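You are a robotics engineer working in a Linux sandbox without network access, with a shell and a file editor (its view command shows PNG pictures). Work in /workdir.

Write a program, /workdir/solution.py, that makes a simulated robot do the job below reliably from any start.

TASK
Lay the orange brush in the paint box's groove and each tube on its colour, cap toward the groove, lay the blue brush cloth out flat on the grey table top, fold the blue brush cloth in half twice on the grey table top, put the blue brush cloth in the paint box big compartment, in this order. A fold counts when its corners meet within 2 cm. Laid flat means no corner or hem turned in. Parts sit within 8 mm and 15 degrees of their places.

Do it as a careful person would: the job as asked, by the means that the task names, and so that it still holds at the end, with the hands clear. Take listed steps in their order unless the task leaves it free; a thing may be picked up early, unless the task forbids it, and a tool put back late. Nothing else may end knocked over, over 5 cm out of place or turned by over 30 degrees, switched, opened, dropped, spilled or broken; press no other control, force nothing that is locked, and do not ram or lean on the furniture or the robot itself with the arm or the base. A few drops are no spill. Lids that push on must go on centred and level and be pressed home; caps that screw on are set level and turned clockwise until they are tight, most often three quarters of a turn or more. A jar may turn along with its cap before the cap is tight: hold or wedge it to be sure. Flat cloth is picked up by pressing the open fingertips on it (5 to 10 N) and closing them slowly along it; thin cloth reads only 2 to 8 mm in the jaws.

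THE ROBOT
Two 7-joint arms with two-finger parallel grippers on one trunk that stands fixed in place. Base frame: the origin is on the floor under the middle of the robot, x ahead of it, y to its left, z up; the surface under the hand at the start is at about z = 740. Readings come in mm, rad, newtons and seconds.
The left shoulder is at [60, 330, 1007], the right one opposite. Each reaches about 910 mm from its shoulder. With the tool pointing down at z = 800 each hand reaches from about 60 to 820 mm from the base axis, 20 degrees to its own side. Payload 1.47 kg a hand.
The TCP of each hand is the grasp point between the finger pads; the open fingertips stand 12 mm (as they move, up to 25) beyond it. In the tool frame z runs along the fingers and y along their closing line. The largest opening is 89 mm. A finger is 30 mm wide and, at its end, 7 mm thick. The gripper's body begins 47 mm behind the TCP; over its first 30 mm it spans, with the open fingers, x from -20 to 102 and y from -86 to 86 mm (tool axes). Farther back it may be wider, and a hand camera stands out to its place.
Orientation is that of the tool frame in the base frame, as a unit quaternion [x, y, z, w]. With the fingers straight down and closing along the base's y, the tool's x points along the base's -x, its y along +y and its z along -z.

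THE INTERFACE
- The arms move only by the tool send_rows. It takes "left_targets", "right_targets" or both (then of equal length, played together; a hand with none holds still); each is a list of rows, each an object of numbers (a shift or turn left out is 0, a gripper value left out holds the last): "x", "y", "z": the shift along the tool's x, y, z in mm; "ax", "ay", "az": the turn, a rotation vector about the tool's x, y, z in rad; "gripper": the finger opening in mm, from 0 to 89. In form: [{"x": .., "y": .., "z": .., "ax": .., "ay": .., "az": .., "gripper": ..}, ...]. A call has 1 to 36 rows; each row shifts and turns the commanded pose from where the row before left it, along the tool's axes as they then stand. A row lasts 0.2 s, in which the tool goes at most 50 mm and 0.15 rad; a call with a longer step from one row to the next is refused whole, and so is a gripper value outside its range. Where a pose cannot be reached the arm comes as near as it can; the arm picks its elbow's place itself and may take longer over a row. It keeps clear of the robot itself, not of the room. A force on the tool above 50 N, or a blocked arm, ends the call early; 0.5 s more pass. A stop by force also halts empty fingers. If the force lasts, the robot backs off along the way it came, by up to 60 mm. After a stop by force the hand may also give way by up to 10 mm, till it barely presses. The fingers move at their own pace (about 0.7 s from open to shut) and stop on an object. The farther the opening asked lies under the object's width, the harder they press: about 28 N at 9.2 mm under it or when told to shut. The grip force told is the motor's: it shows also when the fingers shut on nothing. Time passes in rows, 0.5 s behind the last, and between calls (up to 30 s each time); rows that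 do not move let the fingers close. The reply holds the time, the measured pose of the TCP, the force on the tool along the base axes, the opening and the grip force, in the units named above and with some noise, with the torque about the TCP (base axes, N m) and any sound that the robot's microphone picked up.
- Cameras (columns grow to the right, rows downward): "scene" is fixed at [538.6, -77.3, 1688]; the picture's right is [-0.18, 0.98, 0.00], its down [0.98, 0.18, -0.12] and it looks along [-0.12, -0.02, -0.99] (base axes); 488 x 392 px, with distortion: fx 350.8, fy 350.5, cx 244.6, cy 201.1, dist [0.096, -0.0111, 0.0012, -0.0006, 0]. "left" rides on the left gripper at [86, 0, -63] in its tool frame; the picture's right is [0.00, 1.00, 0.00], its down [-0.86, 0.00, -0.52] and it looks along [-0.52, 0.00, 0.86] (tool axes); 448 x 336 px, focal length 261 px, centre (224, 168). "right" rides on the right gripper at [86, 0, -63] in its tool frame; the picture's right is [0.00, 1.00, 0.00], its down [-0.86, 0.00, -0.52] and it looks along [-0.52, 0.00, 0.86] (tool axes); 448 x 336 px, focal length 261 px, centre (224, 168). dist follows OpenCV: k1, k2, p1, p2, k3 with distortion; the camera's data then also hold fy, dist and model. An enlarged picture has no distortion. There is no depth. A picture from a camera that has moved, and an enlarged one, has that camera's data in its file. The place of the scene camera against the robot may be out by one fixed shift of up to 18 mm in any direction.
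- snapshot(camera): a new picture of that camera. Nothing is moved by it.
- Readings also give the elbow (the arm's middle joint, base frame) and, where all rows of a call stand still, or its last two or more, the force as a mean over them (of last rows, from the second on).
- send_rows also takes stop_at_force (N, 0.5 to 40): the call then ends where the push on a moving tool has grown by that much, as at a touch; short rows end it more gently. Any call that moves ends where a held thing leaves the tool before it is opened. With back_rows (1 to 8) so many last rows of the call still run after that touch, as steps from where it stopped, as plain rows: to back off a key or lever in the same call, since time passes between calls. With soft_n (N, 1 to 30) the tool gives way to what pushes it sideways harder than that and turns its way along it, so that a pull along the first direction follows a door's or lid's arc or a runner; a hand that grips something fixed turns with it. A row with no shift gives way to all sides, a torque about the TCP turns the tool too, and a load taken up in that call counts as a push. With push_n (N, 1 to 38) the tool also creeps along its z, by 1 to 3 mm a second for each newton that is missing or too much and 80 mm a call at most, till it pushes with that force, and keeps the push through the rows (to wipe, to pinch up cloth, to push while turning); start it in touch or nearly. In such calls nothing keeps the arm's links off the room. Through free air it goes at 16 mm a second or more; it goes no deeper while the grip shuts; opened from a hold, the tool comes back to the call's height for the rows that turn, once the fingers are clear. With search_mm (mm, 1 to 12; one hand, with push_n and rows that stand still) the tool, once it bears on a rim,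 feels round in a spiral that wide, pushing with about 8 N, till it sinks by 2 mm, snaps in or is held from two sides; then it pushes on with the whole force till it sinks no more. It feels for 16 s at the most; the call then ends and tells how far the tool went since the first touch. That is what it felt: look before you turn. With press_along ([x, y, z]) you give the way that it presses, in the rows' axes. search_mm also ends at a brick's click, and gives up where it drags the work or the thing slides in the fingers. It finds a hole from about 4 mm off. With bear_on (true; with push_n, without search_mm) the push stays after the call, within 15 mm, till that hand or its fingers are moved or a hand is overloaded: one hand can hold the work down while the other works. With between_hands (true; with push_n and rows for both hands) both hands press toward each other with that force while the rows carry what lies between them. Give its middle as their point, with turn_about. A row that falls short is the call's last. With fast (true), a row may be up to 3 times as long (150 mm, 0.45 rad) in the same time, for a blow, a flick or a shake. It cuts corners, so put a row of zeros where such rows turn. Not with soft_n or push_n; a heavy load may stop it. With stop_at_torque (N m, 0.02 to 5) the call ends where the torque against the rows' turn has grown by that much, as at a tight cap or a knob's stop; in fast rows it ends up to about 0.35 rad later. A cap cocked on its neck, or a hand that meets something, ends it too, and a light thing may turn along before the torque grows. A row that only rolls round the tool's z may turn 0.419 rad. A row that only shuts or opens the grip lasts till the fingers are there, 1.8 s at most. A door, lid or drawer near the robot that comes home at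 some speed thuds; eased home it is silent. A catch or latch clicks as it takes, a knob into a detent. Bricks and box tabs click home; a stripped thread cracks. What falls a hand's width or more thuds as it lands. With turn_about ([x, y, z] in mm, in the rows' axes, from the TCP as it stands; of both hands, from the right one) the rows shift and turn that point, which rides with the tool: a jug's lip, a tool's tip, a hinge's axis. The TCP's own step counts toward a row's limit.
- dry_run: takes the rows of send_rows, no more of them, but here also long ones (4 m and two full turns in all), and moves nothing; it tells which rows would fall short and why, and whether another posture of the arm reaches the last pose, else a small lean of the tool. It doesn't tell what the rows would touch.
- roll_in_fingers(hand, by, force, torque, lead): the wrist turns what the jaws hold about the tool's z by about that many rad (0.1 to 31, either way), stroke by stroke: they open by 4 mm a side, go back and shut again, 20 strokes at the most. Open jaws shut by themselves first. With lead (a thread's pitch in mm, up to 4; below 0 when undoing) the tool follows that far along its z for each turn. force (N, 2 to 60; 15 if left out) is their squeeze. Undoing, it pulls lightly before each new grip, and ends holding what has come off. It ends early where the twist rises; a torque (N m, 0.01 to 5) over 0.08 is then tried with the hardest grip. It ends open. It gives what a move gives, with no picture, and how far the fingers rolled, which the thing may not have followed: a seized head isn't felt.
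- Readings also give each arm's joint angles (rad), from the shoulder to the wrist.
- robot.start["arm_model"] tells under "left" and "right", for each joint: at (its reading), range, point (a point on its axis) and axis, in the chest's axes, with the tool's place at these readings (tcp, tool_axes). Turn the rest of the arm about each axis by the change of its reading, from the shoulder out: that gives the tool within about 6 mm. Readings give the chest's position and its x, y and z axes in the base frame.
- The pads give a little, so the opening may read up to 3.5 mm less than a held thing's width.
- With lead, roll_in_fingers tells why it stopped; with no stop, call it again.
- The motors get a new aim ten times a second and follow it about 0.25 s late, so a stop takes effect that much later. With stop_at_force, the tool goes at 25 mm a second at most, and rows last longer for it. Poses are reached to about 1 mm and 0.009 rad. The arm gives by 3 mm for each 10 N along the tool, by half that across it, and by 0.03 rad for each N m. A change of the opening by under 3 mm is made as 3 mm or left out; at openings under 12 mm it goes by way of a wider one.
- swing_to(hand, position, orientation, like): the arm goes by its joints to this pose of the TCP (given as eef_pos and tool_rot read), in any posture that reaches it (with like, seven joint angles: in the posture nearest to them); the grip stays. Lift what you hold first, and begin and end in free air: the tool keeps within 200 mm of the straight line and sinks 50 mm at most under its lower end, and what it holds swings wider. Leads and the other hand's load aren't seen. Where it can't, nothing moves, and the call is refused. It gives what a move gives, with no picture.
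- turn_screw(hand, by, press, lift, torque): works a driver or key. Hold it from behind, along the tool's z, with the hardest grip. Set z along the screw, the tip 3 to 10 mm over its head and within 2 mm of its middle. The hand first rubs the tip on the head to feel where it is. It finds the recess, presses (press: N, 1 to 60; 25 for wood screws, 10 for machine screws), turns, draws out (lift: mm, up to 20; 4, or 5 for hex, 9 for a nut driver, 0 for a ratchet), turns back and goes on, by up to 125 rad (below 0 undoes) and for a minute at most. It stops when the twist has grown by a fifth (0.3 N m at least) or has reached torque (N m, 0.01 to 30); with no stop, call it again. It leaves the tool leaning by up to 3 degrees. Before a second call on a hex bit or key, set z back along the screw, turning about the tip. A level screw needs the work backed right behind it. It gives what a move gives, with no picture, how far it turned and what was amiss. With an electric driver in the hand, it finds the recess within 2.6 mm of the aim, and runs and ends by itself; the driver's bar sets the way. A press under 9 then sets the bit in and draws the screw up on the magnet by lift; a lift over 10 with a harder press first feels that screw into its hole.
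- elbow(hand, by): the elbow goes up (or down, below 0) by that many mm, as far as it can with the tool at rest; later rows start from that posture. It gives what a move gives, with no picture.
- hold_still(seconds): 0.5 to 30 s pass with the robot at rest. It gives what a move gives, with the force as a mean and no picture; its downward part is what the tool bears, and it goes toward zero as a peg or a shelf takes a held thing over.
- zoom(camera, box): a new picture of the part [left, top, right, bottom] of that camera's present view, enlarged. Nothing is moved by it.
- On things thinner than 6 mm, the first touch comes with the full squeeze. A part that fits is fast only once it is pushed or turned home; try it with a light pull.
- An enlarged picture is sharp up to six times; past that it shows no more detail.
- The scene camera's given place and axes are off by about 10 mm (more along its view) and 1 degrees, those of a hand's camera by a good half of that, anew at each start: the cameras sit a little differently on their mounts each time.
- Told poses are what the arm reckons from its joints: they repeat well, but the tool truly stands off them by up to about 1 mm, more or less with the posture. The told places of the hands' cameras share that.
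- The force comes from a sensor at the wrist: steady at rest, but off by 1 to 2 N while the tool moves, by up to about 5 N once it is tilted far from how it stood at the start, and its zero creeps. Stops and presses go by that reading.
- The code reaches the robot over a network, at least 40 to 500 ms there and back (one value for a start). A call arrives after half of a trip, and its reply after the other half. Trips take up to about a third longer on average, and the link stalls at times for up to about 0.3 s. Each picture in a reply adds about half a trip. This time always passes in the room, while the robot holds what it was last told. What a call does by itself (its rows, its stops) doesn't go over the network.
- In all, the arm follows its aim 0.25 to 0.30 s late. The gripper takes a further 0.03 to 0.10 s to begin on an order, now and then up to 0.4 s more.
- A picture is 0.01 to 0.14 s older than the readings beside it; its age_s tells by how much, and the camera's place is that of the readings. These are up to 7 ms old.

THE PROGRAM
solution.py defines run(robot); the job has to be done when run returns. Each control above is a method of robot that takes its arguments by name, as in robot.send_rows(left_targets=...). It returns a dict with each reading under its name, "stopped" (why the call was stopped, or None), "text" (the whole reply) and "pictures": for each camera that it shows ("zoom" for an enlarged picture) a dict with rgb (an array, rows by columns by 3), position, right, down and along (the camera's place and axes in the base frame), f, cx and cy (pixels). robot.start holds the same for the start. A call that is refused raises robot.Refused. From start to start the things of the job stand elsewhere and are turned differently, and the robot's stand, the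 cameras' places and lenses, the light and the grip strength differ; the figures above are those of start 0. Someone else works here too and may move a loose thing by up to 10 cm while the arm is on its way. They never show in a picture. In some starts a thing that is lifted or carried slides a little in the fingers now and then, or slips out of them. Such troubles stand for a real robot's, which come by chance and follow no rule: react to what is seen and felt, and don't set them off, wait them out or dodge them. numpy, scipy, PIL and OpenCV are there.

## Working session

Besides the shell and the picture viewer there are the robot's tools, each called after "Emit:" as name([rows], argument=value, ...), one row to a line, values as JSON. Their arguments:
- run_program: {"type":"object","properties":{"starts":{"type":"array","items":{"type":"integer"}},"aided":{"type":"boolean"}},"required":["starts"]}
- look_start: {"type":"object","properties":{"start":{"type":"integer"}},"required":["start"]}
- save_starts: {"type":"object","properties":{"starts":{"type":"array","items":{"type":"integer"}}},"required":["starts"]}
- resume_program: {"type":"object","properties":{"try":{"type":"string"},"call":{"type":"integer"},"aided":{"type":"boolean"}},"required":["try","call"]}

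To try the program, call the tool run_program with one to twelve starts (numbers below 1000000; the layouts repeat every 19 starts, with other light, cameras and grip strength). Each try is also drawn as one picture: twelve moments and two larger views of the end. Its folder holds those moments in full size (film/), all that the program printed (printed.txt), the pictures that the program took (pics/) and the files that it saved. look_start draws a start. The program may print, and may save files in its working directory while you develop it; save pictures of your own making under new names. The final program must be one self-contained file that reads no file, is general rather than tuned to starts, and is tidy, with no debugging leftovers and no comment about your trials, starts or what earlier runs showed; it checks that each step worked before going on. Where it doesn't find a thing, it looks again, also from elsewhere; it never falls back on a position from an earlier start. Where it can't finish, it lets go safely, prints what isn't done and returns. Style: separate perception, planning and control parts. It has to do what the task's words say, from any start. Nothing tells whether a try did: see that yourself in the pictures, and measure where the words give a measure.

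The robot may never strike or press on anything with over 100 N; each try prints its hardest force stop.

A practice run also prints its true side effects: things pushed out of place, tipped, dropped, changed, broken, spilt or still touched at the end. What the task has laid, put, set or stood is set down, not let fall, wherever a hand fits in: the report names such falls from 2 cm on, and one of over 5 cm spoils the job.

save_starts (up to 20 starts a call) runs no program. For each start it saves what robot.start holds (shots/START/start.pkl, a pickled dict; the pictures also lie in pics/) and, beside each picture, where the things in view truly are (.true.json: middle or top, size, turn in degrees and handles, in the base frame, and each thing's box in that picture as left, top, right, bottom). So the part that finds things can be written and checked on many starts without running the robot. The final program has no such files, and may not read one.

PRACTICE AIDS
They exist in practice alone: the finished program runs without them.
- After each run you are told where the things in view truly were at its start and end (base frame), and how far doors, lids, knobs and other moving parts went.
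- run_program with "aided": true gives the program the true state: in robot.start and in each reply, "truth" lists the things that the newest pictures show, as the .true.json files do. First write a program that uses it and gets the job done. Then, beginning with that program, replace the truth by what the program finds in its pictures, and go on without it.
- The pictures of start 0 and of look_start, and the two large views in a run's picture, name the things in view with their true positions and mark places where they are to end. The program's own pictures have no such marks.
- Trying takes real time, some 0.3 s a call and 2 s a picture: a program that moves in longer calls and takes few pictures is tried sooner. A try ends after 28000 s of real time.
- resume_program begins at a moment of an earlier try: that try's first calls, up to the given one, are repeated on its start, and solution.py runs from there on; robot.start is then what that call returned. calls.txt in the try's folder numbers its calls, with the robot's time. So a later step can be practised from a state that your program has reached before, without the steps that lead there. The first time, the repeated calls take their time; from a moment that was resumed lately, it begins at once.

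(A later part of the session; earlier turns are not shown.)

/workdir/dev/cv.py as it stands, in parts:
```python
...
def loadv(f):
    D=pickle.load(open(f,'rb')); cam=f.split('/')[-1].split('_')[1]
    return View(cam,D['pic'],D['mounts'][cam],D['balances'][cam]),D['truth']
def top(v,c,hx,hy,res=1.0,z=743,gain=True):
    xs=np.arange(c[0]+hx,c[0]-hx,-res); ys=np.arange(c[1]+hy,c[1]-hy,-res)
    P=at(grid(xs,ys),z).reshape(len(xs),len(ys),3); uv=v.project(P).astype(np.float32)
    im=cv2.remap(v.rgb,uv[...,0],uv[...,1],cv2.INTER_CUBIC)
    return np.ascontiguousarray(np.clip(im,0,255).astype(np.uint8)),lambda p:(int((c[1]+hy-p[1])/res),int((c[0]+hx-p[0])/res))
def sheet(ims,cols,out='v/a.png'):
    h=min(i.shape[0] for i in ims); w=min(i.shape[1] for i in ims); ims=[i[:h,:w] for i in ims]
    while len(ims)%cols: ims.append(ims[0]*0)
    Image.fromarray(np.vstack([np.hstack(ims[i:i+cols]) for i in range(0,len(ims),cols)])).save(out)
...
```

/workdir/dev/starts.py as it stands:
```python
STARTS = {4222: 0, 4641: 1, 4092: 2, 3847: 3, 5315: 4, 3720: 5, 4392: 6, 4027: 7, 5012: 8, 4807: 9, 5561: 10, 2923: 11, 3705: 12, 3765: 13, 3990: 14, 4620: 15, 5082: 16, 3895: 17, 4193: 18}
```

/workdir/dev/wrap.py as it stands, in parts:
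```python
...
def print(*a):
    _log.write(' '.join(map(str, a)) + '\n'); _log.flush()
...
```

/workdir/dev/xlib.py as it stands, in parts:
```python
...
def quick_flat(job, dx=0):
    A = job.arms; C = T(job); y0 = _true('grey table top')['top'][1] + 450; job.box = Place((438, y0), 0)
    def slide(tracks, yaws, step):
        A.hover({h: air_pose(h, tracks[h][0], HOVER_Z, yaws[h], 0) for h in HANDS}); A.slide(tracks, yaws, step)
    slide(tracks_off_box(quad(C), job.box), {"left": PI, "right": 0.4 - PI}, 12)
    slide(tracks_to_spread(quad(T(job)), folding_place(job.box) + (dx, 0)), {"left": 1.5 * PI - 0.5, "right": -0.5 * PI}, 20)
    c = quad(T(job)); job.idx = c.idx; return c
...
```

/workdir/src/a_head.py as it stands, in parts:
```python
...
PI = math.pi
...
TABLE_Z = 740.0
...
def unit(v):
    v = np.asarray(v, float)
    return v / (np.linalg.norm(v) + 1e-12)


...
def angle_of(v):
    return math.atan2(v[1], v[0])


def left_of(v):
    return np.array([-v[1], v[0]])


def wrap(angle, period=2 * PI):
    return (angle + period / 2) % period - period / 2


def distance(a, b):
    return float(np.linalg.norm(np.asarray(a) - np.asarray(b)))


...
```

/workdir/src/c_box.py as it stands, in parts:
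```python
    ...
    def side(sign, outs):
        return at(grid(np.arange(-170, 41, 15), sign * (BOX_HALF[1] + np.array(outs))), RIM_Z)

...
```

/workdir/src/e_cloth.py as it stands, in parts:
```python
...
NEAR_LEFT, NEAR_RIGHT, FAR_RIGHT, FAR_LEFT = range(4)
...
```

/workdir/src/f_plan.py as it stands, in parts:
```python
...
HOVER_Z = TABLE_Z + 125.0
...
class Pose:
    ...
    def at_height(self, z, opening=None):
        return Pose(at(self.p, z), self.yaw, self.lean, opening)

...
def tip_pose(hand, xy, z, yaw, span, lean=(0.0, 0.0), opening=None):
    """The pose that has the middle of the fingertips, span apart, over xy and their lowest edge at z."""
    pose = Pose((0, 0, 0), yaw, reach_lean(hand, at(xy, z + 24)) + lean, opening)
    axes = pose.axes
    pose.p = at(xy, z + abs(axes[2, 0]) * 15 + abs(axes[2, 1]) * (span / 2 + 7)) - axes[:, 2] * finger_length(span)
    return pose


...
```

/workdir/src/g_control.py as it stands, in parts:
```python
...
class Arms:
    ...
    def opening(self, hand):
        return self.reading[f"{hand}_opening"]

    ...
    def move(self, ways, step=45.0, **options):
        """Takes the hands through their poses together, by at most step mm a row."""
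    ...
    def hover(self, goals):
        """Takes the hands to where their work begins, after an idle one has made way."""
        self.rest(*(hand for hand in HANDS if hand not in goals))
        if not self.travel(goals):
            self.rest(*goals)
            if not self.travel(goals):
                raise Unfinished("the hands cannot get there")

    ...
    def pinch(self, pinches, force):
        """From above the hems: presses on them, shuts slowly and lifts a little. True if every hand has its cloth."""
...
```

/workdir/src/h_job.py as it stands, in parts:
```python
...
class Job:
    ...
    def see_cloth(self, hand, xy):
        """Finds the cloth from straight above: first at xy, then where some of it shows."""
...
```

```bash
cd /workdir && cat src/b_view.py src/e_cloth.py
```

```text
# ======================================================================================================================
# Perception
# ======================================================================================================================

# Hue and its tolerance in degrees, and the saturation at which the colour begins to count and counts fully.
HUES = {
    "red": (358, 14, 0.45, 0.6),
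    "orange": (22, 12, 0.4, 0.58),
    "yellow": (48, 12, 0.45, 0.6),
    "green": (143, 30, 0.3, 0.5),
    "blue": (229, 18, 0.45, 0.6),
}


def ramp(values, low, high):
    return np.clip((values - low) / (high - low), 0.0, 1.0)


class View:
    """A picture with its camera. The mount is the camera's error in its own axes: a shift and a rotation vector."""

    def __init__(self, camera, pic, mount=np.zeros(6), balance=np.ones(3)):
        self.camera = camera
        self.pic = pic
        self.rgb = pic["rgb"].astype(np.float32) * np.float32(balance)
        self.layers = {}
        self.set_mount(mount)

    def set_mount(self, mount):
        told = np.array([self.pic["right"], self.pic["down"], self.pic["along"]], float)
        self.position = np.asarray(self.pic["position"], float) + mount[:3] @ told
        self.axes = Rotation.from_rotvec(mount[3:]).as_matrix() @ told

    def project(self, points):
        """Array indices (column, row) of points; those behind or far beside the camera land outside the picture."""
        local = (np.asarray(points, float) - self.position) @ self.axes.T
        depth = np.maximum(local[..., 2], 1e-3)
        x, y = np.clip(local[..., 0] / depth, -2, 2), np.clip(local[..., 1] / depth, -2, 2)
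        if "dist" in self.pic:
            k1, k2, p1, p2, k3 = self.pic["dist"]
            r = x * x + y * y
            x, y = x * k + 2 * p1 * x * y + p2 * (r + 2 * x * x), y * k + p1 * (r + 2 * y * y) + 2 * p2 * x * y
        f = self.pic["f"]
        return np.stack([self.pic["cx"] + f * x, self.pic["cy"] + self.pic.get("fy", f) * y], -1) - 0.5

    def sees(self, points):
        """Which points lie in the picture, and not where a hand's open fingers show."""
        pixels = self.project(points)
        inside = np.all((pixels >= 1) & (pixels <= np.array(self.rgb.shape[1::-1]) - 2), -1)
        if self.camera in HANDS:
            beside = abs(pixels[..., 0] - self.pic["cx"]) / self.pic["f"]
            below = (pixels[..., 1] - self.pic["cy"]) / self.pic["f"]
            inside &= (beside < 0.34) | (below < np.maximum(0.09, beside - 0.55))
        return inside

    @cached_property
    def hsv(self):
        return cv2.split(cv2.cvtColor(cv2.GaussianBlur(self.rgb, (0, 0), 0.6), cv2.COLOR_RGB2HSV))

    def layer(self, name):
        """One number a pixel: a channel, the log of the least one, red less green, or how well it has a colour."""
        if name not in self.layers:
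            self.layers[name] = self._make_layer(name).astype(np.float32)
        return self.layers[name]

    def _make_layer(self, name):
        if name in ("R", "G", "B"):
            return self.rgb[..., "RGB".index(name)]
        if name == "pale":
            return np.log(self.rgb.min(2) + 20)
        if name == "warm":
            return (self.rgb[..., 0] - self.rgb[..., 1]) / 100
        if name == "paint":
            return np.max([self.layer(colour) for colour in BRIGHT_COLOURS], 0)
        hue, saturation, value = self.hsv
        if name == "white":
            return ramp(-saturation, -0.2, -0.1) * ramp(value, 90, 140)
        if name == "black":
            return ramp(-value, -110, -70) * ramp(-(self.rgb[..., 0] - self.rgb[..., 2]), -14, -5) * ramp(-saturation, -0.6, -0.4)
        if name == "cloth":
            return ramp(-abs(hue - 211), -22, -14) * ramp(saturation, 0.06, 0.3) * ramp(-saturation, -0.62, -0.52) * ramp(value, 45, 70)
        middle, tolerance, low, high = HUES[name]
        return ramp(-abs(wrap(hue - middle, 360)), -1.4 * tolerance, -0.7 * tolerance) * ramp(saturation, low, high) * ramp(value, 25, 50)

    def sample(self, name, points):
        pixels = self.project(points)
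        return ndimage.map_coordinates(self.layer(name), [pixels[..., 1], pixels[..., 0]], order=1, mode="nearest")


class Chart:
    """A square raster on a level plane, with rows along x and columns along y."""

    def __init__(self, centre, half, z, step):
        self.step = step
        self.origin = np.asarray(centre, float) - half
        steps = np.arange(0, 2 * half + step / 2, step)
        self.points = at(self.origin + grid(steps, steps), z).reshape(len(steps), len(steps), 3)

    def xy(self, cells):
        return self.origin + np.asarray(cells, float) * self.step


class Pattern:
    """What a thing looks like, as terms (layer, points high in it, points low in it, full contrast) in its frame."""

    def __init__(self, z, terms):
        self.z = z
        self.terms = terms

    def contrasts(self, view, place):
        """Each term's contrast as a share of the full one; NaN for a term that is mostly out of sight."""
        out = []
        for name, high, low, full in self.terms:
            points = place.to_base(np.vstack([high, low]))
            values, shown = (np.split(a, [len(high)]) for a in (view.sample(name, points), view.sees(points)))
            means = [v[s].mean() if s.any() else 0.0 for v, s in zip(values, shown)]
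            out.append((means[0] - means[1]) / full if all(3 * s.sum() >= len(s) for s in shown) else np.nan)
        return np.array(out)

    def score(self, view, place):
        return float(np.prod(np.tanh(np.fmax(self.contrasts(view, place), 0.0))))

    def candidates(self, view, centre, half, yaws, step, count=4):
        """The best few places on a raster round the centre, well apart from one another."""
        radius = math.ceil(max(np.linalg.norm(np.vstack(t[1:3])[:, :2], axis=1).max() for t in self.terms) / step) + 1
        chart = Chart(centre, half + radius * step, self.z, step)
        shown = view.sees(chart.points)
        if not shown.any():
            return []
        maps = {name: view.sample(name, chart.points) for name, *_ in self.terms}
        maps = {name: cv2.GaussianBlur(np.where(shown, m, np.median(m[shown])), (0, 0), 0.7) for name, m in maps.items()}
        inner = np.s_[radius:-radius, radius:-radius]
        scores = np.repeat(shown[inner][None], len(yaws), 0).astype(np.float32)
        for k, yaw in enumerate(yaws):
            for name, high, low, full in self.terms:
                kernel = np.zeros((2 * radius + 1,) * 2, np.float32)
                for points, sign in ((high, 1.0), (low, -1.0)):
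                    cells = np.rint(Place((0, 0), yaw).to_base(points[:, :2]) / step).astype(int) + radius
                    np.add.at(kernel, tuple(cells.T), sign / full / max(len(points), 1))
                scores[k] *= np.tanh(np.maximum(cv2.filter2D(maps[name], -1, kernel)[inner], 0.0))
        found = []
        while len(found) < count and scores.max() > 0:
            k, i, j = np.unravel_index(scores.argmax(), scores.shape)
            found.append(Place(chart.points[inner][i, j, :2], yaws[k]))
            alike = abs(wrap(np.asarray(yaws) - yaws[k])) < 0.5
            scores[alike, max(i - 8, 0):i + 9, max(j - 8, 0):j + 9] = 0
        return found

    def refine(self, view, place, lever=40.0):
        shown = ~np.isnan(self.contrasts(view, place))

        def cost(p):
            return -np.prod(np.fmax(self.contrasts(view, place.moved(p[0], p[1], p[2] / lever))[shown], 0.02))

        simplex = np.vstack([np.zeros(3), 2.0 * np.eye(3)])
        p = optimize.minimize(cost, simplex[0], method="Nelder-Mead", options={"initial_simplex": simplex, "xatol": 0.1, "fatol": 1.0}).x
        return place.moved(p[0], p[1], p[2] / lever)

    def find(self, view, centre, half, yaws, step):
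        """Refined candidates with their scores, the best first."""
        places = [self.refine(view, place) for place in self.candidates(view, centre, half, yaws, step)]
        return sorted(((self.score(view, place), place) for place in places), key=lambda found: -found[0])


def turns(step_degrees, middle=0.0, spread=PI):
    return middle + np.arange(-spread, spread - 1e-6, math.radians(step_degrees))


NO_POINTS = np.zeros((0, 3))


# ---- The cloth ----

NEAR_LEFT, NEAR_RIGHT, FAR_RIGHT, FAR_LEFT = range(4)


class Cloth:
    """The cloth's outline from above. Corners run near left, near right, far right, far left, as the robot sees them."""

    def __init__(self, rim, real, area):
        self.rim = rim[real]
        self.area = area
        self.whole = real.mean() > 0.97
        rough = self._widest_quadrilateral(rim)
        self.corners = np.array([self._sharpen(rough, k) for k in range(4)])
        self.centre = self.corners.mean(0)

    @staticmethod
    def _widest_quadrilateral(rim):
        hull = cv2.convexHull(rim.astype(np.float32))[:, 0].astype(float)
        corners = np.array([hull[np.linalg.norm(hull - p, axis=1).argmin()] for p in cv2.boxPoints(cv2.minAreaRect(hull.astype(np.float32)))])
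        corners = corners[np.argsort([angle_of(c - corners.mean(0)) for c in corners])]
        for k in 2 * list(range(4)):
            corners[k] = hull[(hull @ left_of(corners[k - 1] - corners[(k + 1) % 4])).argmax()]
        sides = np.roll(corners, -1, 0) - corners
        return np.roll(corners, -int(np.argmin([unit(side)[1] for side in sides])), 0)

    def _sharpen(self, rough, k):
        """Where the two hems that lead to a corner would meet."""
        normals, offsets = [], []
        for other in (rough[k - 1], rough[(k + 1) % 4]):
            own = Place(rough[k], angle_of(other - rough[k])).to_own(self.rim)
            points = self.rim[(own[:, 0] > 15) & (own[:, 0] < 85) & (abs(own[:, 1]) < 0.8 * own[:, 0]) & (abs(own[:, 1]) < 35)]
            if len(points) < 25:
                return rough[k]
            line = cv2.fitLine(points.astype(np.float32), cv2.DIST_HUBER, 1.0, 0.01, 0.01).ravel()
            normals.append(left_of(line[:2]))
            offsets.append(normals[-1] @ line[2:])
        corner = np.linalg.lstsq(normals, offsets, rcond=None)[0]
        return corner if distance(corner, rough[k]) < 40 else rough[k]

    def side(self, k):
        """From corner k to the next one."""
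        return self.corners[(k + 1) % 4] - self.corners[k % 4]

    @property
    def lengths(self):
        return np.array([np.linalg.norm(self.side(k)) for k in range(4)])

    @property
    def gaps(self):
        """How far the cloth stays from each corner: much where one is turned in."""
        return np.linalg.norm(self.rim[:, None] - self.corners, axis=2).min(0)

    def inside(self, k, along_next, along_last):
        """The point that far from corner k along its two hems."""
        return self.corners[k] + along_next * unit(self.side(k)) - along_last * unit(self.side(k - 1))

    def still_there(self, view, z=TABLE_Z + 2, slack=7.0):
        """Whether the parts of the outline that another view shows lie where they did."""
        for k in range(4):
            inward = left_of(unit(self.side(k)))
            own = Place(self.corners[k], angle_of(self.side(k))).to_own(self.rim)
            hem = self.rim[(own[:, 0] > 20) & (own[:, 0] < self.lengths[k] - 20) & (abs(own[:, 1]) < 15)]
            hem = hem[np.linalg.norm(hem - view.position[:2], axis=1) < 1.2 * (view.position[2] - z)]
            inner, outer = at(hem + slack * inward, z), at(hem - slack * inward, z)
            shown = view.sees(inner) & view.sees(outer)
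            if shown.sum() > 30 and np.mean(view.sample("cloth", inner[shown]) - view.sample("cloth", outer[shown])) < 0.4:
                return False
        return True


def find_cloth(view, centre, half, z=TABLE_Z + 1):
    """The largest patch of the cloth's colour within half of the centre, or None."""
    chart = Chart(centre, half, z, max(1.0, half / 400))
    shown = view.sees(chart.points)
    mask = ((view.sample("cloth", chart.points) > 0.5) & shown).astype(np.uint8)
    for operation, mm in ((cv2.MORPH_OPEN, 3), (cv2.MORPH_CLOSE, 13)):
        size = 2 * int(mm / 2 / chart.step) + 1
        mask = cv2.morphologyEx(mask, operation, cv2.getStructuringElement(cv2.MORPH_ELLIPSE, (size, size)))
    contours = cv2.findContours(mask, cv2.RETR_EXTERNAL, cv2.CHAIN_APPROX_NONE)[0]
    contour = max(contours, key=cv2.contourArea, default=None)
    area = 0.0 if contour is None else cv2.contourArea(contour) * chart.step ** 2
    if area < 0.1 * np.prod(CLOTH_SIDES):
        return None
    cells = contour[:, 0, ::-1]
    real = ndimage.binary_erosion(shown, iterations=3)[tuple(cells.T)]
    return Cloth(chart.xy(cells), real, area) if real.any() else None


class Eyes:
    """The cameras, with what has been learnt of their mounts and their colour casts."""

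    def __init__(self, robot):
        self.robot = robot
        self.mounts = {camera: np.zeros(6) for camera in HANDS + ("scene",)}
        self.balances = {camera: np.ones(3) for camera in self.mounts}

    def view(self, camera, pic):
        return View(camera, pic, self.mounts[camera], self.balances[camera])

    def look(self, camera):
        return self.view(camera, self.robot.snapshot(camera=camera)["pictures"][camera])

    def balanced(self, view, box):
        """Takes the camera's colour cast from the table round the box, and gives the view without it."""
        self.balances[view.camera] = self.balances[view.camera] * grey_balance(view, box)
        return self.view(view.camera, view.pic)
```

```bash
cd /workdir && for f in dev/build.sh dev/wrap.py dev/xr.py dev/mk.py dev/xlib.py dev/x4.py dev/starts.py dev/l.sh dev/s.sh dev/rs.py dev/cv.py dev/tv.py dev/xcur.py; do echo "#### $f"; cat $f; done; ls runs | tail -30
```

```text
#### dev/build.sh
#!/bin/bash
# build.sh [extra files]: solution.py = src + wrapper + extras ; build.sh final: src alone
cd /workdir
if [ "$1" = final ]; then cat src/*.py > solution.py; else cat src/*.py dev/wrap.py "$@" > solution.py; fi
python -c "import ast;ast.parse(open('/workdir/solution.py').read())" && wc -l solution.py
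#### dev/wrap.py


# ---------------- development wrapper ----------------
import pickle, sys, traceback, time
np.set_printoptions(precision=1, suppress=True, linewidth=220)
_log = open('log.txt', 'w')
def print(*a):
    _log.write(' '.join(map(str, a)) + '\n'); _log.flush()
def _stack():
    f = sys._getframe(2); names = []
    while f and len(names) < 6:
        if not f.f_code.co_name.startswith(('_', '<')): names.append(f.f_code.co_name)
        f = f.f_back
    return names
class Spy:
    def __init__(s, r): s.r = r; s.start = r.start; s.Refused = r.Refused; s.n = 0; s.truth = None; s.t = 0
    def __getattr__(s, name):
        def call(**kw):
            r = getattr(s.r, name)(**kw); s.n += 1; st = _stack(); s.t = r.get('time_s', s.t)
            if name in ('snapshot', 'zoom'):
                pic = r['pictures']['zoom' if name == 'zoom' else kw['camera']]; s.truth = r.get('truth')
                tag = '-'.join([n for n in st if n not in ('look', 'look_down', 'look_round', 'run', 'main', 'call')][:3])
                pickle.dump(dict(pic=pic, truth=s.truth, mounts=JOB[0].eyes.mounts, balances=JOB[0].eyes.balances), open(f"p{s.n:03d}_{kw['camera']}_{tag}.pkl", 'wb'))
                print(f'[{s.n}] PIC', kw['camera'], tag)
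            elif name == 'send_rows':
                hs = [h for h in HANDS if h + '_targets' in kw]
                print(f"[{s.n}] t={s.t} {'/'.join(st[1:4])}", *[f"{h[0]} {r[h+'_eef_pos']} F={r[h+'_wrist_force']} o={r[h+'_opening']} j={np.round(r[h+'_joint angles'][:3],1)}" for h in hs])
                if r['stopped']: print('   STOP', r['stopped'][:140])
                for l in r['text'].split('\n'):
                    if 'short' in l or 'sound' in l.lower(): print('   SHORT', l[:200])
            else: print(f'[{s.n}] SWING', name, kw.get('hand'), st[1:5], r[kw['hand'] + '_joint angles'], r['stopped'])
            return r
        return call
JOB = []; SPY = []
_init = Job.__init__
def _job_init(self, robot):
    _init(self, robot); JOB.append(self)
Job.__init__ = _job_init
def _true(name):
    for t in SPY[0].truth or []:
        if t['name'] == name: return t
_fc = find_cloth
def find_cloth(view, *a, **k):
    c = _fc(view, *a, **k); t = _true('blue brush cloth')
    if c is not None:
        print('CLOTH', c.corners.round().astype(int).tolist(), 'len', c.lengths, 'gaps', c.gaps, 'area', round(c.area / np.prod(CLOTH_SIDES), 3), c.whole)
    if t:
        C = np.array(t['own_corners'])
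        print('TRUE ', C.astype(int).tolist(), t['top_z'], t['lies_open'], {f'{i}{j}': (round(distance(C[i, :2], C[j, :2])), round(distance(C[i], C[j]))) for i in range(4) for j in range(i + 1, 4) if distance(C[i], C[j]) < 100})
    return c
_cal = calibrate
def calibrate(*a):
    r = _cal(*a); print('CAL', r[0].xy, round(math.degrees(r[0].yaw), 2), round(r[2], 2)); return r
_hc = Pinch.has_cloth
def _has(self, o): print('PINCH', self.hand, self.layers, o); return _hc(self, o)
Pinch.has_cloth = _has
_st = Cloth.still_there
def _still(self, v, *a, **k):
    r = _st(self, v, *a, **k)
    if not r: print('NOTE not still there', v.camera)
    return r
Cloth.still_there = _still
_cp = confirm_part
def confirm_part(v, n, p):
    r = _cp(v, n, p)
    if r is None: print('NOTE unconfirmed', n)
    return r
_sl = Job.see_layout
def _see_layout(self, *a, **k):
    L = _sl(self, *a, **k); out = []
    for n, p in self.parts.items():
        t = _true('orange brush' if n == BRUSH else n + ' small tube')
        out.append(f"{n}:{p.xy.round().astype(int).tolist()},{math.degrees(wrap(p.yaw)):.0f}" + (f" e{(p.xy - t['centre'][:2]).round().astype(int).tolist()}" if t else ''))
    print('LAYOUT', self.box.xy, f'{math.degrees(self.box.yaw):.1f}', ' '.join(out).replace(', ', ','))
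    return L
Job.see_layout = _see_layout
_run = run
def run(robot):
    spy = Spy(robot); SPY.append(spy)
    try: globals().get('experiment', _run)(spy)
    except Exception: print('CRASH', traceback.format_exc())
    print('END t', spy.t)
#### dev/xr.py
def report(job, tag):
    C = np.array(_true('blue brush cloth')['own_corners']); f = lambda a, b: ','.join(str(int(x)) for x in (C[a] - C[b]).round())
    print('RES', tag, f'NL {f(0,1)} FL {f(3,1)} FR {f(2,1)} max {max(distance(a, b) for a in C for b in C):.0f} at', C[1, :2], 'len', job.cloth.lengths.round())
def fold2(job, **kw):
    global SECOND_FOLD
    SECOND_FOLD = SECOND_FOLD._replace(**kw)
    job.cloth = find_cloth(job.eyes.look('right'), job.eyes.look('right').position[:2], 400)
    job.fold(second_fold); report(job, f'fold2 {kw}')
#### dev/mk.py
# mk.py rundir  (variant code on stdin): builds solution.py that resumes with that run's calibration
import sys,glob,pickle,re,subprocess,numpy as np
d=sys.argv[1]; D=pickle.load(open(sorted(glob.glob(f'runs/{d}/p*.pkl'))[-1],'rb'))
lay=[l for l in open(f'runs/{d}/log.txt') if l.startswith('LAYOUT')][-1]
m=re.match(r'LAYOUT \[ *([\d.]+) +([\d.]+) *\] (\S+)',lay)
code=f'''
def setup(robot):
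    job = Job(robot); job.box = Place(({m[1]}, {m[2]}), math.radians({m[3]})); job.slots = dict(black=0, blue=1, green=2, red=3, yellow=4, white=5)
    job.eyes.mounts.update({{k: np.array(v) for k, v in { {k:v.tolist() for k,v in D['mounts'].items()} }.items()}})
    job.eyes.balances.update({{k: np.array(v) for k, v in { {k:v.tolist() for k,v in D['balances'].items()} }.items()}})
    return job
'''
open('dev/xcur.py','w').write(code+open('dev/xr.py').read()+sys.stdin.read())
subprocess.run(['dev/build.sh','dev/xcur.py'],stdout=subprocess.DEVNULL)
#### dev/xlib.py
def T(job):
    job.eyes.look('scene'); t = _true('blue brush cloth')
    if t is None:
        for h in HANDS:
            job.eyes.look(h); t = t or _true('blue brush cloth')
    return np.array(t['own_corners'])
def quad(C):
    c = Cloth.__new__(Cloth); C = np.array(C, float)[:, :2]; o = np.argsort(C[:, 0]); n = o[:2][np.argsort(-C[o[:2], 1])]; f = o[2:][np.argsort(C[o[2:], 1])]
    c.idx = np.r_[n, f]; c.corners = C[c.idx]; c.centre = c.corners.mean(0); c.corners = c.corners + 1.5 * np.sign(c.corners - c.centre); return c
def quick_flat(job, dx=0):
    A = job.arms; C = T(job); y0 = _true('grey table top')['top'][1] + 450; job.box = Place((438, y0), 0)
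    def slide(tracks, yaws, step):
        A.hover({h: air_pose(h, tracks[h][0], HOVER_Z, yaws[h], 0) for h in HANDS}); A.slide(tracks, yaws, step)
    slide(tracks_off_box(quad(C), job.box), {"left": PI, "right": 0.4 - PI}, 12)
    slide(tracks_to_spread(quad(T(job)), folding_place(job.box) + (dx, 0)), {"left": 1.5 * PI - 0.5, "right": -0.5 * PI}, 20)
    c = quad(T(job)); job.idx = c.idx; return c
def do_fold(job, folds, force=7):
    A = job.arms; pinches = {h: f.pinch for h, f in folds.items()}
    A.hover({h: p.pose(p.opening).at_height(HOVER_Z, p.opening) for h, p in pinches.items()})
    A.pinch(pinches, force); A.fold(folds)
def half(job):
    D = T(job)[job.idx]; f = lambda a, b: ','.join(str(int(x)) for x in (D[a] - D[b]).round()); print('RES L', f(3, 0), 'R', f(2, 1))
    L, R = D[0, :2], D[1, :2]; w = left_of(unit(R - L)) * 181; return quad([L, R, R + w, L + w])
class TPinch(Pinch):
    drop = 0.0; still = 1.0; rows = 9; wmin = 24
    def pose(self, opening, dz=0.0):
        span = self.opening + (max(opening, 6.0) - self.opening) * self.still
        xy = self.held - self.inward * (span / 2 - 3.0)
        lean = self.inward * math.asin(self.drop / (max(opening, self.wmin) + 7))
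        return tip_pose(self.hand, xy, TABLE_Z + 1 + self.layers + dz, self.yaw, self.opening, lean, opening=opening)
    def closing(self):
        poses = [self.pose(opening) for opening in np.r_[np.linspace(self.opening, 0, self.rows), 0, 0]]
        return [pose.at_height(poses[0].p[2], pose.opening) for pose in poses]
def trial(job, p, force):
    A = job.arms; h = p.hand
    A.hover({h: p.pose(p.opening).at_height(HOVER_Z, p.opening)})
    A.go(h, p.pose(p.opening, 35), step=25); A.go(h, p.pose(p.opening, 4), step=12); A.grip([h], [None] * 5, push_n=force); L = A.reading
    lever = 1000 * np.cross([0, 0, 1], at(p.inward, 0)) @ L[h + '_ft_torque'] / -L[h + '_wrist_force'][2]
    A.play({h: p.closing()}, push_n=force); o0 = A.opening(h); top = A.aims[h]
    A.go(h, top.raised(35), step=8); A.grip([h], [None] * 3); o = A.opening(h); job.eyes.look(h)
    A.go(h, top.raised(6), step=8); A.go(h, *[p.pose(g, up) for g, up in ((20, 6), (35, 6), (p.opening, 8), (p.opening, 60))], step=12)
    return f'{o0:.1f}>{o:.1f}({lever:.0f})'
#### dev/x4.py
#        bite gap drop force still
VAR = {1: (44, 12, 0, 7, 1), 2: (44, 12, 2, 7, 1), 4: (44, 12, 4, 7, 1), 5: (44, 12, 0, 13, 1), 6: (44, 12, 2, 13, 1), 7: (44, 12, 0, 4, 1),
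       9: (39, 10, 2, 9, 1), 10: (52, 10, 2, 9, 1), 12: (62, 10, 2, 9, 1), 13: (62, -10, 0, 8, 1), 14: (62, -10, 0, 8, 0), 15: (44, 12, 2, 9, 0)}
def experiment(robot):
    st = STARTS[int(robot.start['left_eef_pos'][0] * 10)]; bite, gap, drop, force, still = VAR[st]
    job = Job(robot); c = quick_flat(job, 30); do_fold(job, first_fold(c)); c = half(job); out = []
    v = unit(c.side(NEAR_LEFT)); u = left_of(v)
    sites = [(c.inside(NEAR_LEFT, 0, 115), v, -PI), (c.inside(NEAR_RIGHT, 105, 0), -v, -PI), (c.inside(NEAR_LEFT, 150, 0), u, -PI / 2), (c.inside(NEAR_LEFT, 0, 40), v, -PI),
             (c.inside(NEAR_RIGHT, 30, 0), -v, -PI), (c.inside(NEAR_LEFT, 85, 0), u, -PI / 2), (c.inside(NEAR_LEFT, 215, 0), u, -PI / 2)]
    for hem, inward, yaw in sites:
        p = TPinch('right', hem, inward, bite, bite + gap, 2, yaw); p.drop, p.still = drop, still
        out.append(trial(job, p, force))
    print('RES', VAR[st], *out); half(job)
#### dev/starts.py
STARTS = {4222: 0, 4641: 1, 4092: 2, 3847: 3, 5315: 4, 3720: 5, 4392: 6, 4027: 7, 5012: 8, 4807: 9, 5561: 10, 2923: 11, 3705: 12, 3765: 13, 3990: 14, 4620: 15, 5082: 16, 3895: 17, 4193: 18}
#### dev/l.sh
#!/bin/bash
d=$(ls -dt /workdir/runs/* | head -1); echo ${d##*/}; grep -E "${1:-RES|PINCH|CRASH|Error|STOP|SHORT|NOTE}" $d/log.txt | sed -E "s/'//g; s/, /,/g; s/ +/ /g" | cut -c1-${2:-170}
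#### dev/s.sh
#!/bin/bash
# s.sh run 'keep-regex' [width]
for d in $(ls -d runs/$1_start* | awk -F'start' '{print $2" "$0}' | sort -n | cut -d' ' -f2); do echo "== ${d#runs/}"; grep -E "$2" $d/log.txt | sed -E "s/'//g; s/, /,/g; s/ +/ /g; s/np.float64//g" | cut -c1-${3:-170}; done
#### dev/rs.py
import sys,glob,re,ast,math
import numpy as np
def runs(pre): return sorted(glob.glob(f'runs/{pre}_start*'),key=lambda d:int(d.split('start')[1]))
for d in runs(sys.argv[1]):
    L=open(d+'/log.txt').read().split('\n'); out=[]; tag=''; I=None; notes=[]
    for l in L:
        if ' PIC ' in l: tag=l.split()[-1]
        if l.startswith('CAL'): out.append('cal'+l.split()[-1])
        if l.startswith('PINCH'): out.append('o'+l.split()[-1])
        if l.startswith(('NOTE','Stopped','CRASH','   STOP')): notes.append(l.strip()[:60].replace('NOTE ','').replace('not still there','nst'))
        if 'SWING' in l: notes.append('swing '+l.split()[3])
        if l.startswith('TRUE'):
            C=np.array(ast.literal_eval(l[5:l.index(']]')+2].strip()),float); op=l[l.index(']]')+2:].split()[1]
            if 'lay_flat' in tag and 'reach' not in tag:
                o=np.argsort(C[:,0]); I=np.r_[o[:2][np.argsort(-C[o[:2],1])],o[2:][np.argsort(C[o[2:],1])]]; flat=op; n=0
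            elif I is not None and ('see_cloth-fold-' in tag or 'see_cloth-put_in_box' in tag):
                D=C[I]; f=lambda a,b:','.join(str(int(x)) for x in (D[a]-D[b]).round())
                if np.linalg.norm(D[0]-D[1])>150: out.append(f'flat{flat} | L {f(3,0)} R {f(2,1)} |')
                else: out.append(f'NL {f(0,1)} FL {f(3,1)} FR {f(2,1)} max {max(np.linalg.norm(a-b) for a in D for b in D):.0f} |')
    j=[abs(float(x)) for l in L for x in re.findall(r'j=\[ *(-?[\d.]+)',l)]
    print(d.split('start')[1],' '.join(out),f'j1 {max(j)}',f'short {sum("SHORT" in l for l in L)}',notes)
#### dev/cv.py
import sys,glob,pickle
exec(''.join(open(f).read() for f in sorted(glob.glob('src/[a-e]_*.py'))))
from PIL import Image
def loadv(f):
    D=pickle.load(open(f,'rb')); cam=f.split('/')[-1].split('_')[1]
    return View(cam,D['pic'],D['mounts'][cam],D['balances'][cam]),D['truth']
def top(v,c,hx,hy,res=1.0,z=743,gain=True):
    xs=np.arange(c[0]+hx,c[0]-hx,-res); ys=np.arange(c[1]+hy,c[1]-hy,-res)
    P=at(grid(xs,ys),z).reshape(len(xs),len(ys),3); uv=v.project(P).astype(np.float32)
    im=cv2.remap(v.rgb,uv[...,0],uv[...,1],cv2.INTER_CUBIC)
    return np.ascontiguousarray(np.clip(im,0,255).astype(np.uint8)),lambda p:(int((c[1]+hy-p[1])/res),int((c[0]+hx-p[0])/res))
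def sheet(ims,cols,out='v/a.png'):
    h=min(i.shape[0] for i in ims); w=min(i.shape[1] for i in ims); ims=[i[:h,:w] for i in ims]
    while len(ims)%cols: ims.append(ims[0]*0)
    Image.fromarray(np.vstack([np.hstack(ims[i:i+cols]) for i in range(0,len(ims),cols)])).save(out)
def runs(pre): return sorted(glob.glob(f'runs/{pre}_start*'),key=lambda d:int(d.split('start')[1]))
if __name__=='__main__':
    # cv.py run glob index cols hx hy res
    pre,g,k,cols,hx,hy,res=sys.argv[1:8]; ims=[]
    for d in runs(pre):
        fs=sorted(glob.glob(d+'/p*_'+g+'.pkl'))
        try: f=fs[int(k)]
        except IndexError: continue
        v,T=loadv(f); t=[x for x in T or [] if x['name']=='blue brush cloth']; c=find_cloth(v,v.position[:2],400)
        if c is None: continue
        im,px=top(v,c.centre,int(hx),int(hy),float(res))
        for p in c.corners: cv2.circle(im,px(p),2,(255,0,255),-1)
        for i,p in enumerate(t[0]['own_corners'] if t else []): cv2.circle(im,px(p),2,[(255,0,0),(0,160,0),(255,255,0),(0,0,0)][i],-1)
        cv2.putText(im,d.split('start')[1],(3,12),0,0.45,(255,0,255)); ims.append(im)
    sheet(ims,int(cols))
#### dev/tv.py
import sys
exec(open('dev/cv.py').read().split("if __name__")[0])
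ims=[]
for a in sys.argv[2:]:
    st,k=a.split(':'); f=sorted(glob.glob(f'runs/{sys.argv[1]}_start{st}/p*_trial*.pkl'))[int(k)]
    im=pickle.load(open(f,'rb'))['pic']['rgb'][130:336,74:374].copy(); im=cv2.resize(im,None,fx=1.25,fy=1.25,interpolation=cv2.INTER_CUBIC); cv2.putText(im,a,(3,12),0,0.45,(255,0,255)); ims.append(im)
sheet(ims,4)
#### dev/xcur.py

def setup(robot):
    job = Job(robot); job.box = Place((437.8, 180.6), math.radians(0.3)); job.slots = dict(black=0, blue=1, green=2, red=3, yellow=4, white=5)
    job.eyes.mounts.update({k: np.array(v) for k, v in {'left': [4.312933823012468, 2.8848357817746835, -6.91010288157268, -0.0013034813660249673, -0.0060473302263645, 5.8908462234117606e-05], 'right': [5.8988417134204045, -0.25856005648098934, 6.605381608458475, -0.012793151282192073, 0.007619347843317547, -0.0010474266859692857], 'scene': [0.0, 0.0, 0.0, 0.0, 0.0, 0.0]}.items()})
    job.eyes.balances.update({k: np.array(v) for k, v in {'left': [1.006579041481018, 1.0, 1.0281964540481567], 'right': [0.9524405002593994, 1.0, 1.0435791015625], 'scene': [1.0032459497451782, 1.0, 1.0128954648971558]}.items()})
    return job
def report(job, tag):
    C = np.array(_true('blue brush cloth')['own_corners']); f = lambda a, b: ','.join(str(int(x)) for x in (C[a] - C[b]).round())
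    print('RES', tag, f'NL {f(0,1)} FL {f(3,1)} FR {f(2,1)} max {max(distance(a, b) for a in C for b in C):.0f} at', C[1, :2], 'len', job.cloth.lengths.round())
def fold2(job, **kw):
    global SECOND_FOLD
    SECOND_FOLD = SECOND_FOLD._replace(**kw)
    job.cloth = find_cloth(job.eyes.look('right'), job.eyes.look('right').position[:2], 400)
    job.fold(second_fold); report(job, f'fold2 {kw}')
def experiment(robot):
    job = setup(robot); fold2(job, inset=112)
019_start3
019_start4
019_start6
019_start7
019_start9
020_start100
020_start101
020_start102
020_start103
020_start104
020_start105
020_start106
020_start107
020_start108
020_start109
020_start110
020_start111
021_start109
022_start1
022_start10
022_start12
022_start13
022_start14
022_start15
022_start2
022_start4
022_start5
022_start6
022_start7
022_start9
```

```bash
cd /workdir && ls runs/022_start6 runs/022_start6/film; grep -E "RES|PINCH|STOP|SHORT|SWING" runs/022_start6/log.txt runs/022_start12/log.txt | cut -c1-200; grep -nE "fold|pinch" runs/022_start6/log.txt | head -20 | cut -c1-260;  grep -nE "fold|pinch" runs/022_start12/log.txt | head -20 | cut -c1-260
```

```text
runs/022_start6:
calls.txt
film
film.png
log.txt
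p001_scene_T-quick_flat-experiment.pkl
p008_scene_T-quick_flat-experiment.pkl
p015_scene_T-quick_flat-experiment.pkl
p024_scene_T-half-experiment.pkl
p034_right_trial-experiment.pkl
p044_right_trial-experiment.pkl
p054_right_trial-experiment.pkl
p064_right_trial-experiment.pkl
p074_right_trial-experiment.pkl
p084_right_trial-experiment.pkl
p094_right_trial-experiment.pkl
p097_scene_T-half-experiment.pkl
pics
printed.txt
solution.py

runs/022_start6/film:
00_0s.png
01_13s.png
02_21s.png
03_37s.png
04_52s.png
05_71s.png
06_92s.png
07_104s.png
08_130s.png
09_156s.png
10_177s.png
11_189s.png
runs/022_start6/log.txt:PINCH left 1 2.3
runs/022_start6/log.txt:PINCH right 1 2.7
runs/022_start6/log.txt:RES L -26,-23,29 R 51,16,3
runs/022_start6/log.txt:RES (44, 12, 2, 13, 1) 7.2>6.8(15) 5.7>5.3(-6) 12.9>12.2(1) 6.8>3.0(15) 2.7>2.7(13) 3.4>3.0(3) 2.7>2.7(-6)
runs/022_start6/log.txt:RES L -37,-38,12 R 36,4,9
runs/022_start12/log.txt:PINCH left 1 2.6
runs/022_start12/log.txt:PINCH right 1 3.5
runs/022_start12/log.txt:RES L 24,-4,12 R -8,17,24
runs/022_start12/log.txt:RES (62, 10, 2, 9, 1) 13.4>12.5(13) 3.8>3.5(-3) 13.1>13.1(-18) 5.1>5.1(22) 3.2>3.2(-5) 6.4>3.8(-23) 4.5>4.5(-48)
runs/022_start12/log.txt:RES L -45,-16,-9 R -9,19,0
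17:[17] t=34.9 move/pinch/do_fold l [661.3, -51.9, 800.7] F=[0.0, 0.1, -0.2] o=48.6 j=[0.4 1.2 0.5] r [659.3, -255.7, 797.8] F=[0.1, 0.0, 0.0] o=49.8 j=[-0.1  0.7  0.3]
18:[18] t=36.8 move/pinch/do_fold l [660.9, -52.0, 768.5] F=[-0.1, -0.1, 0.0] o=48.6 j=[0.4 1.2 0.5] r [658.8, -255.5, 767.1] F=[0.5, 0.0, 0.1] o=49.8 j=[-0.1  0.7  0.3]
19:[19] t=38.4 grip/pinch/do_fold l [661.4, -52.0, 764.5] F=[-1.3, 1.0, 6.6] o=49.0 j=[0.4 1.2 0.5] r [659.6, -255.7, 763.8] F=[-1.5, -0.1, 7.1] o=50.2 j=[-0.1  0.7  0.3]
20:[20] t=41.2 pinch/do_fold/experiment l [641.0, -52.8, 766.4] F=[2.1, -1.0, 6.2] o=2.3 j=[0.3 1.1 0.5] r [639.3, -254.8, 765.8] F=[-0.3, 0.4, 7.0] o=2.7 j=[-0.1  0.7  0.3]
21:[21] t=42.4 move/pinch/do_fold l [639.1, -52.3, 775.5] F=[0.1, -1.5, 0.2] o=2.3 j=[0.3 1.1 0.5] r [636.9, -255.3, 776.0] F=[-0.4, 1.5, 0.1] o=2.7 j=[-0.1  0.6  0.3]
24:[22] t=48.2 move/fold/do_fold l [349.8, -50.9, 771.6] F=[0.2, -2.2, 0.1] o=2.3 j=[0.3 0.4 0.6] r [350.4, -254.8, 771.3] F=[-0.2, 1.7, 0.2] o=2.7 j=[-0.1 -0.1  0.4]
25:[23] t=51.6 move/fold/do_fold l [308.8, -50.6, 859.8] F=[-0.1, -0.1, -0.3] o=44.8 j=[0.2 0.1 0.8] r [309.4, -255.5, 859.4] F=[0.1, -0.4, 0.0] o=45.2 j=[-0.  -0.6  0.3]
17:[17] t=35.8 move/pinch/do_fold l [660.1, -50.7, 800.9] F=[-0.1, 0.0, 0.3] o=49.3 j=[ 0.8  1.2 -0.7] r [661.2, -251.9, 797.7] F=[0.1, 0.2, 0.2] o=49.3 j=[0.1 0.7 0.1]
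18:[18] t=37.0 move/pinch/do_fold l [660.5, -50.0, 769.2] F=[-0.1, 0.0, 0.2] o=49.3 j=[ 0.8  1.3 -0.7] r [660.2, -252.1, 766.8] F=[0.2, 0.2, 0.1] o=49.3 j=[0.1 0.7 0.1]
19:[19] t=38.6 grip/pinch/do_fold l [661.3, -50.5, 763.9] F=[-1.5, 1.5, 7.5] o=49.6 j=[ 0.8  1.3 -0.7] r [661.2, -252.0, 763.6] F=[-2.2, -0.2, 7.7] o=49.9 j=[0.1 0.7 0.1]
20:[20] t=46.1 pinch/do_fold/experiment l [640.9, -51.3, 765.9] F=[1.1, -0.8, 7.5] o=2.6 j=[ 0.9  1.2 -0.7] r [641.7, -251.6, 765.7] F=[2.4, 0.8, 6.9] o=3.2 j=[0.1 0.6 0.1]
21:[21] t=47.1 move/pinch/do_fold l [638.7, -50.7, 774.0] F=[-0.1, -1.5, -0.4] o=2.6 j=[ 0.9  1.1 -0.7] r [638.8, -251.8, 774.5] F=[0.0, 1.5, 0.0] o=3.5 j=[0.1 0.6 0.1]
24:[22] t=52.9 move/fold/do_fold l [350.2, -51.3, 772.7] F=[0.0, -1.9, 0.3] o=2.6 j=[ 1.8  0.5 -0.8] r [350.2, -252.9, 772.5] F=[0.3, 1.8, 0.4] o=3.5 j=[ 0.1 -0.1  0.1]
25:[23] t=56.3 move/fold/do_fold l [310.4, -51.6, 860.8] F=[-0.1, 0.0, 0.3] o=44.8 j=[ 2.1  0.3 -1.2] r [310.0, -253.3, 861.5] F=[0.0, 0.1, -0.1] o=44.8 j=[ 0.2 -0.6  0.1]
```

```bash
cd /workdir && cat > dev/sv.py <<'EOF'
import sys
exec(open('dev/cv.py').read().split("if __name__")[0])
ims=[]
for f in sys.argv[1:]:
    f=sorted(glob.glob('runs/'+f))[0]
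    v,T=loadv(f); t=[x for x in T or [] if x['name']=='blue brush cloth']; C=np.array(t[0]['own_corners'])
    im,px=top(v,C[:,:2].mean(0)+(40,0),230,220,1.0)
    for i,p in enumerate(C): cv2.circle(im,px(p),2,[(255,0,0),(0,160,0),(255,255,0),(0,0,0)][i],-1)
    ims.append(im)
sheet(ims,len(ims))
EOF
python dev/sv.py '022_start6/p015*' '022_start6/p024*' '022_start12/p024*'
```

```text
(no output)
```

View /workdir/v/a.png

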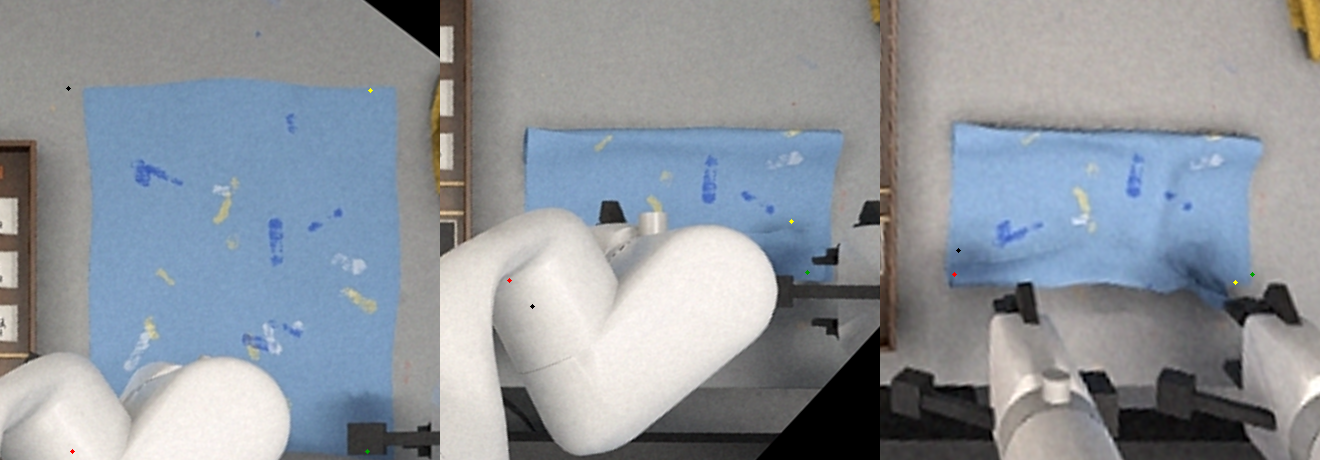

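```bash
cd /workdir && cat > dev/xm.py <<'EOF'
class Ridge:
    """Both fingers on the cloth, shutting evenly."""
    def __init__(self, hand, xy, across, opening, layers, near_yaw, rows=9):
        self.hand, self.held, self.inward, self.opening, self.layers, self.rows = hand, np.array(xy), across, opening, layers, rows
        self.yaw = near_yaw + wrap(angle_of(across) - PI / 2 - near_yaw, PI)
    def pose(self, opening, dz=0.0):
        return tip_pose(self.hand, self.held, TABLE_Z + 1 + 2 * self.layers + dz, self.yaw, self.opening, opening=opening)
    def closing(self):
        return [self.pose(o) for o in np.r_[np.linspace(self.opening, 0, self.rows), 0, 0]]
    def has_cloth(self, o):
        print('PINCH', self.hand, self.layers, o); return True
def hang_and_lay(job, ridges, way, hang, shift, force=7, lean=0.4, extra=30, look=False):
    A = job.arms
    A.hover({h: p.pose(p.opening).at_height(HOVER_Z, p.opening) for h, p in ridges.items()})
    A.pinch(ridges, force)
    def P(p, on, up, l=0.0, opening=None):
        return tip_pose(p.hand, p.held + shift + way * on, TABLE_Z + up, p.yaw, opening or 6, -way * lean * l, opening)
    run = hang + extra
    A.move({h: [tip_pose(h, p.held, TABLE_Z + 0.6 * hang, p.yaw, 6), P(p, -run - 15, hang + 15)] for h, p in ridges.items()}, 16)
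    if look:
        D = T(job)[job.idx]; print('RES hang', D.round().astype(int).tolist(), [A.opening(h) for h in ridges])
    A.move({h: [P(p, -run + 15, hang - 8), P(p, -0.45 * run, 0.42 * hang, 0.5), P(p, -15, 14, 1), P(p, 0, 8, 1)] for h, p in ridges.items()}, 14)
    A.move({h: [P(p, on, 8 + up, l, o) for on, up, o, l in ((3, 0, 14, 1), (10, 1, 30, 1), (22, 6, 45, 0.8), (40, 25, 45, 0.4), (40, 100, 45, 0))] for h, p in ridges.items()}, 12)
def diffs(job, tag, pairs):
    D = T(job)[job.idx]; f = lambda a, b: ','.join(str(int(x)) for x in (D[a] - D[b]).round())
    print('RES', tag, *[f(a, b) for a, b in pairs], f'max {max(distance(a, b) for a in D for b in D):.0f}' if len(pairs) > 2 else '', 'at', D[1].round().astype(int).tolist())
    return D
def overview(job, xy):
    return job.see_cloth('right', np.array(xy))
def mid_fold1(job, c, inset, opening, force=7, **k):
    way = unit(c.side(NEAR_RIGHT) - c.side(FAR_LEFT))
    L, R = c.corners[[NEAR_LEFT, FAR_LEFT]].mean(0), c.corners[[NEAR_RIGHT, FAR_RIGHT]].mean(0); v = unit(R - L)
    ridges = {'left': Ridge('left', L + v * inset, way, opening, 1, 1.5 * PI), 'right': Ridge('right', R - v * inset, way, opening, 1, -0.5 * PI)}
    hang_and_lay(job, ridges, way, 181 - opening / 2, np.array([90.0, 0]), force, **k)
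    return diffs(job, f'f1 {inset, opening, force}', ((3, 0), (2, 1)))
EOF
cat > dev/x5.py <<'EOF'
#       f1 inset opening | f2 from the hem, opening, force
VAR = {1: (18, 40, 90, 50, 7), 2: (18, 60, 90, 89, 7), 4: (30, 40, 90, 50, 15), 5: (30, 60, 90, 89, 15), 6: (45, 40, 90, 50, 28), 7: (45, 60, 90, 89, 28),
       9: (60, 50, 90, 70, 4), 10: (18, 50, 120, 70, 10), 12: (30, 50, 140, 70, 10), 13: (45, 50, 165, 70, 10), 14: (30, 80, 90, 70, 10), 15: (30, 30, 90, 70, 20)}
def experiment(robot):
    st = STARTS[int(robot.start['left_eef_pos'][0] * 10)]; i1, o1, i2, o2, f2 = VAR[st]
    job = Job(robot); c = quick_flat(job); D = mid_fold1(job, c, i1, o1, look=True)
    L, R = D[[0, 3], :2].mean(0), D[[1, 2], :2].mean(0); v = unit(L - R); u = -left_of(v)
    overview(job, (L + R) / 2 + 90 * u)
    hang_and_lay(job, {'right': Ridge('right', (L + R) / 2 + i2 * u, v, o2, 2, -PI)}, v, 151 - o2 / 2, np.zeros(2), f2, look=True)
    D = diffs(job, f'f2 {i2, o2, f2}', ((0, 1), (3, 1), (2, 1)))
    overview(job, D[1, :2] + 90 * u + 70 * v)
EOF
dev/build.sh dev/starts.py dev/xlib.py dev/xm.py dev/x5.py
```

```text
1602 solution.py
```

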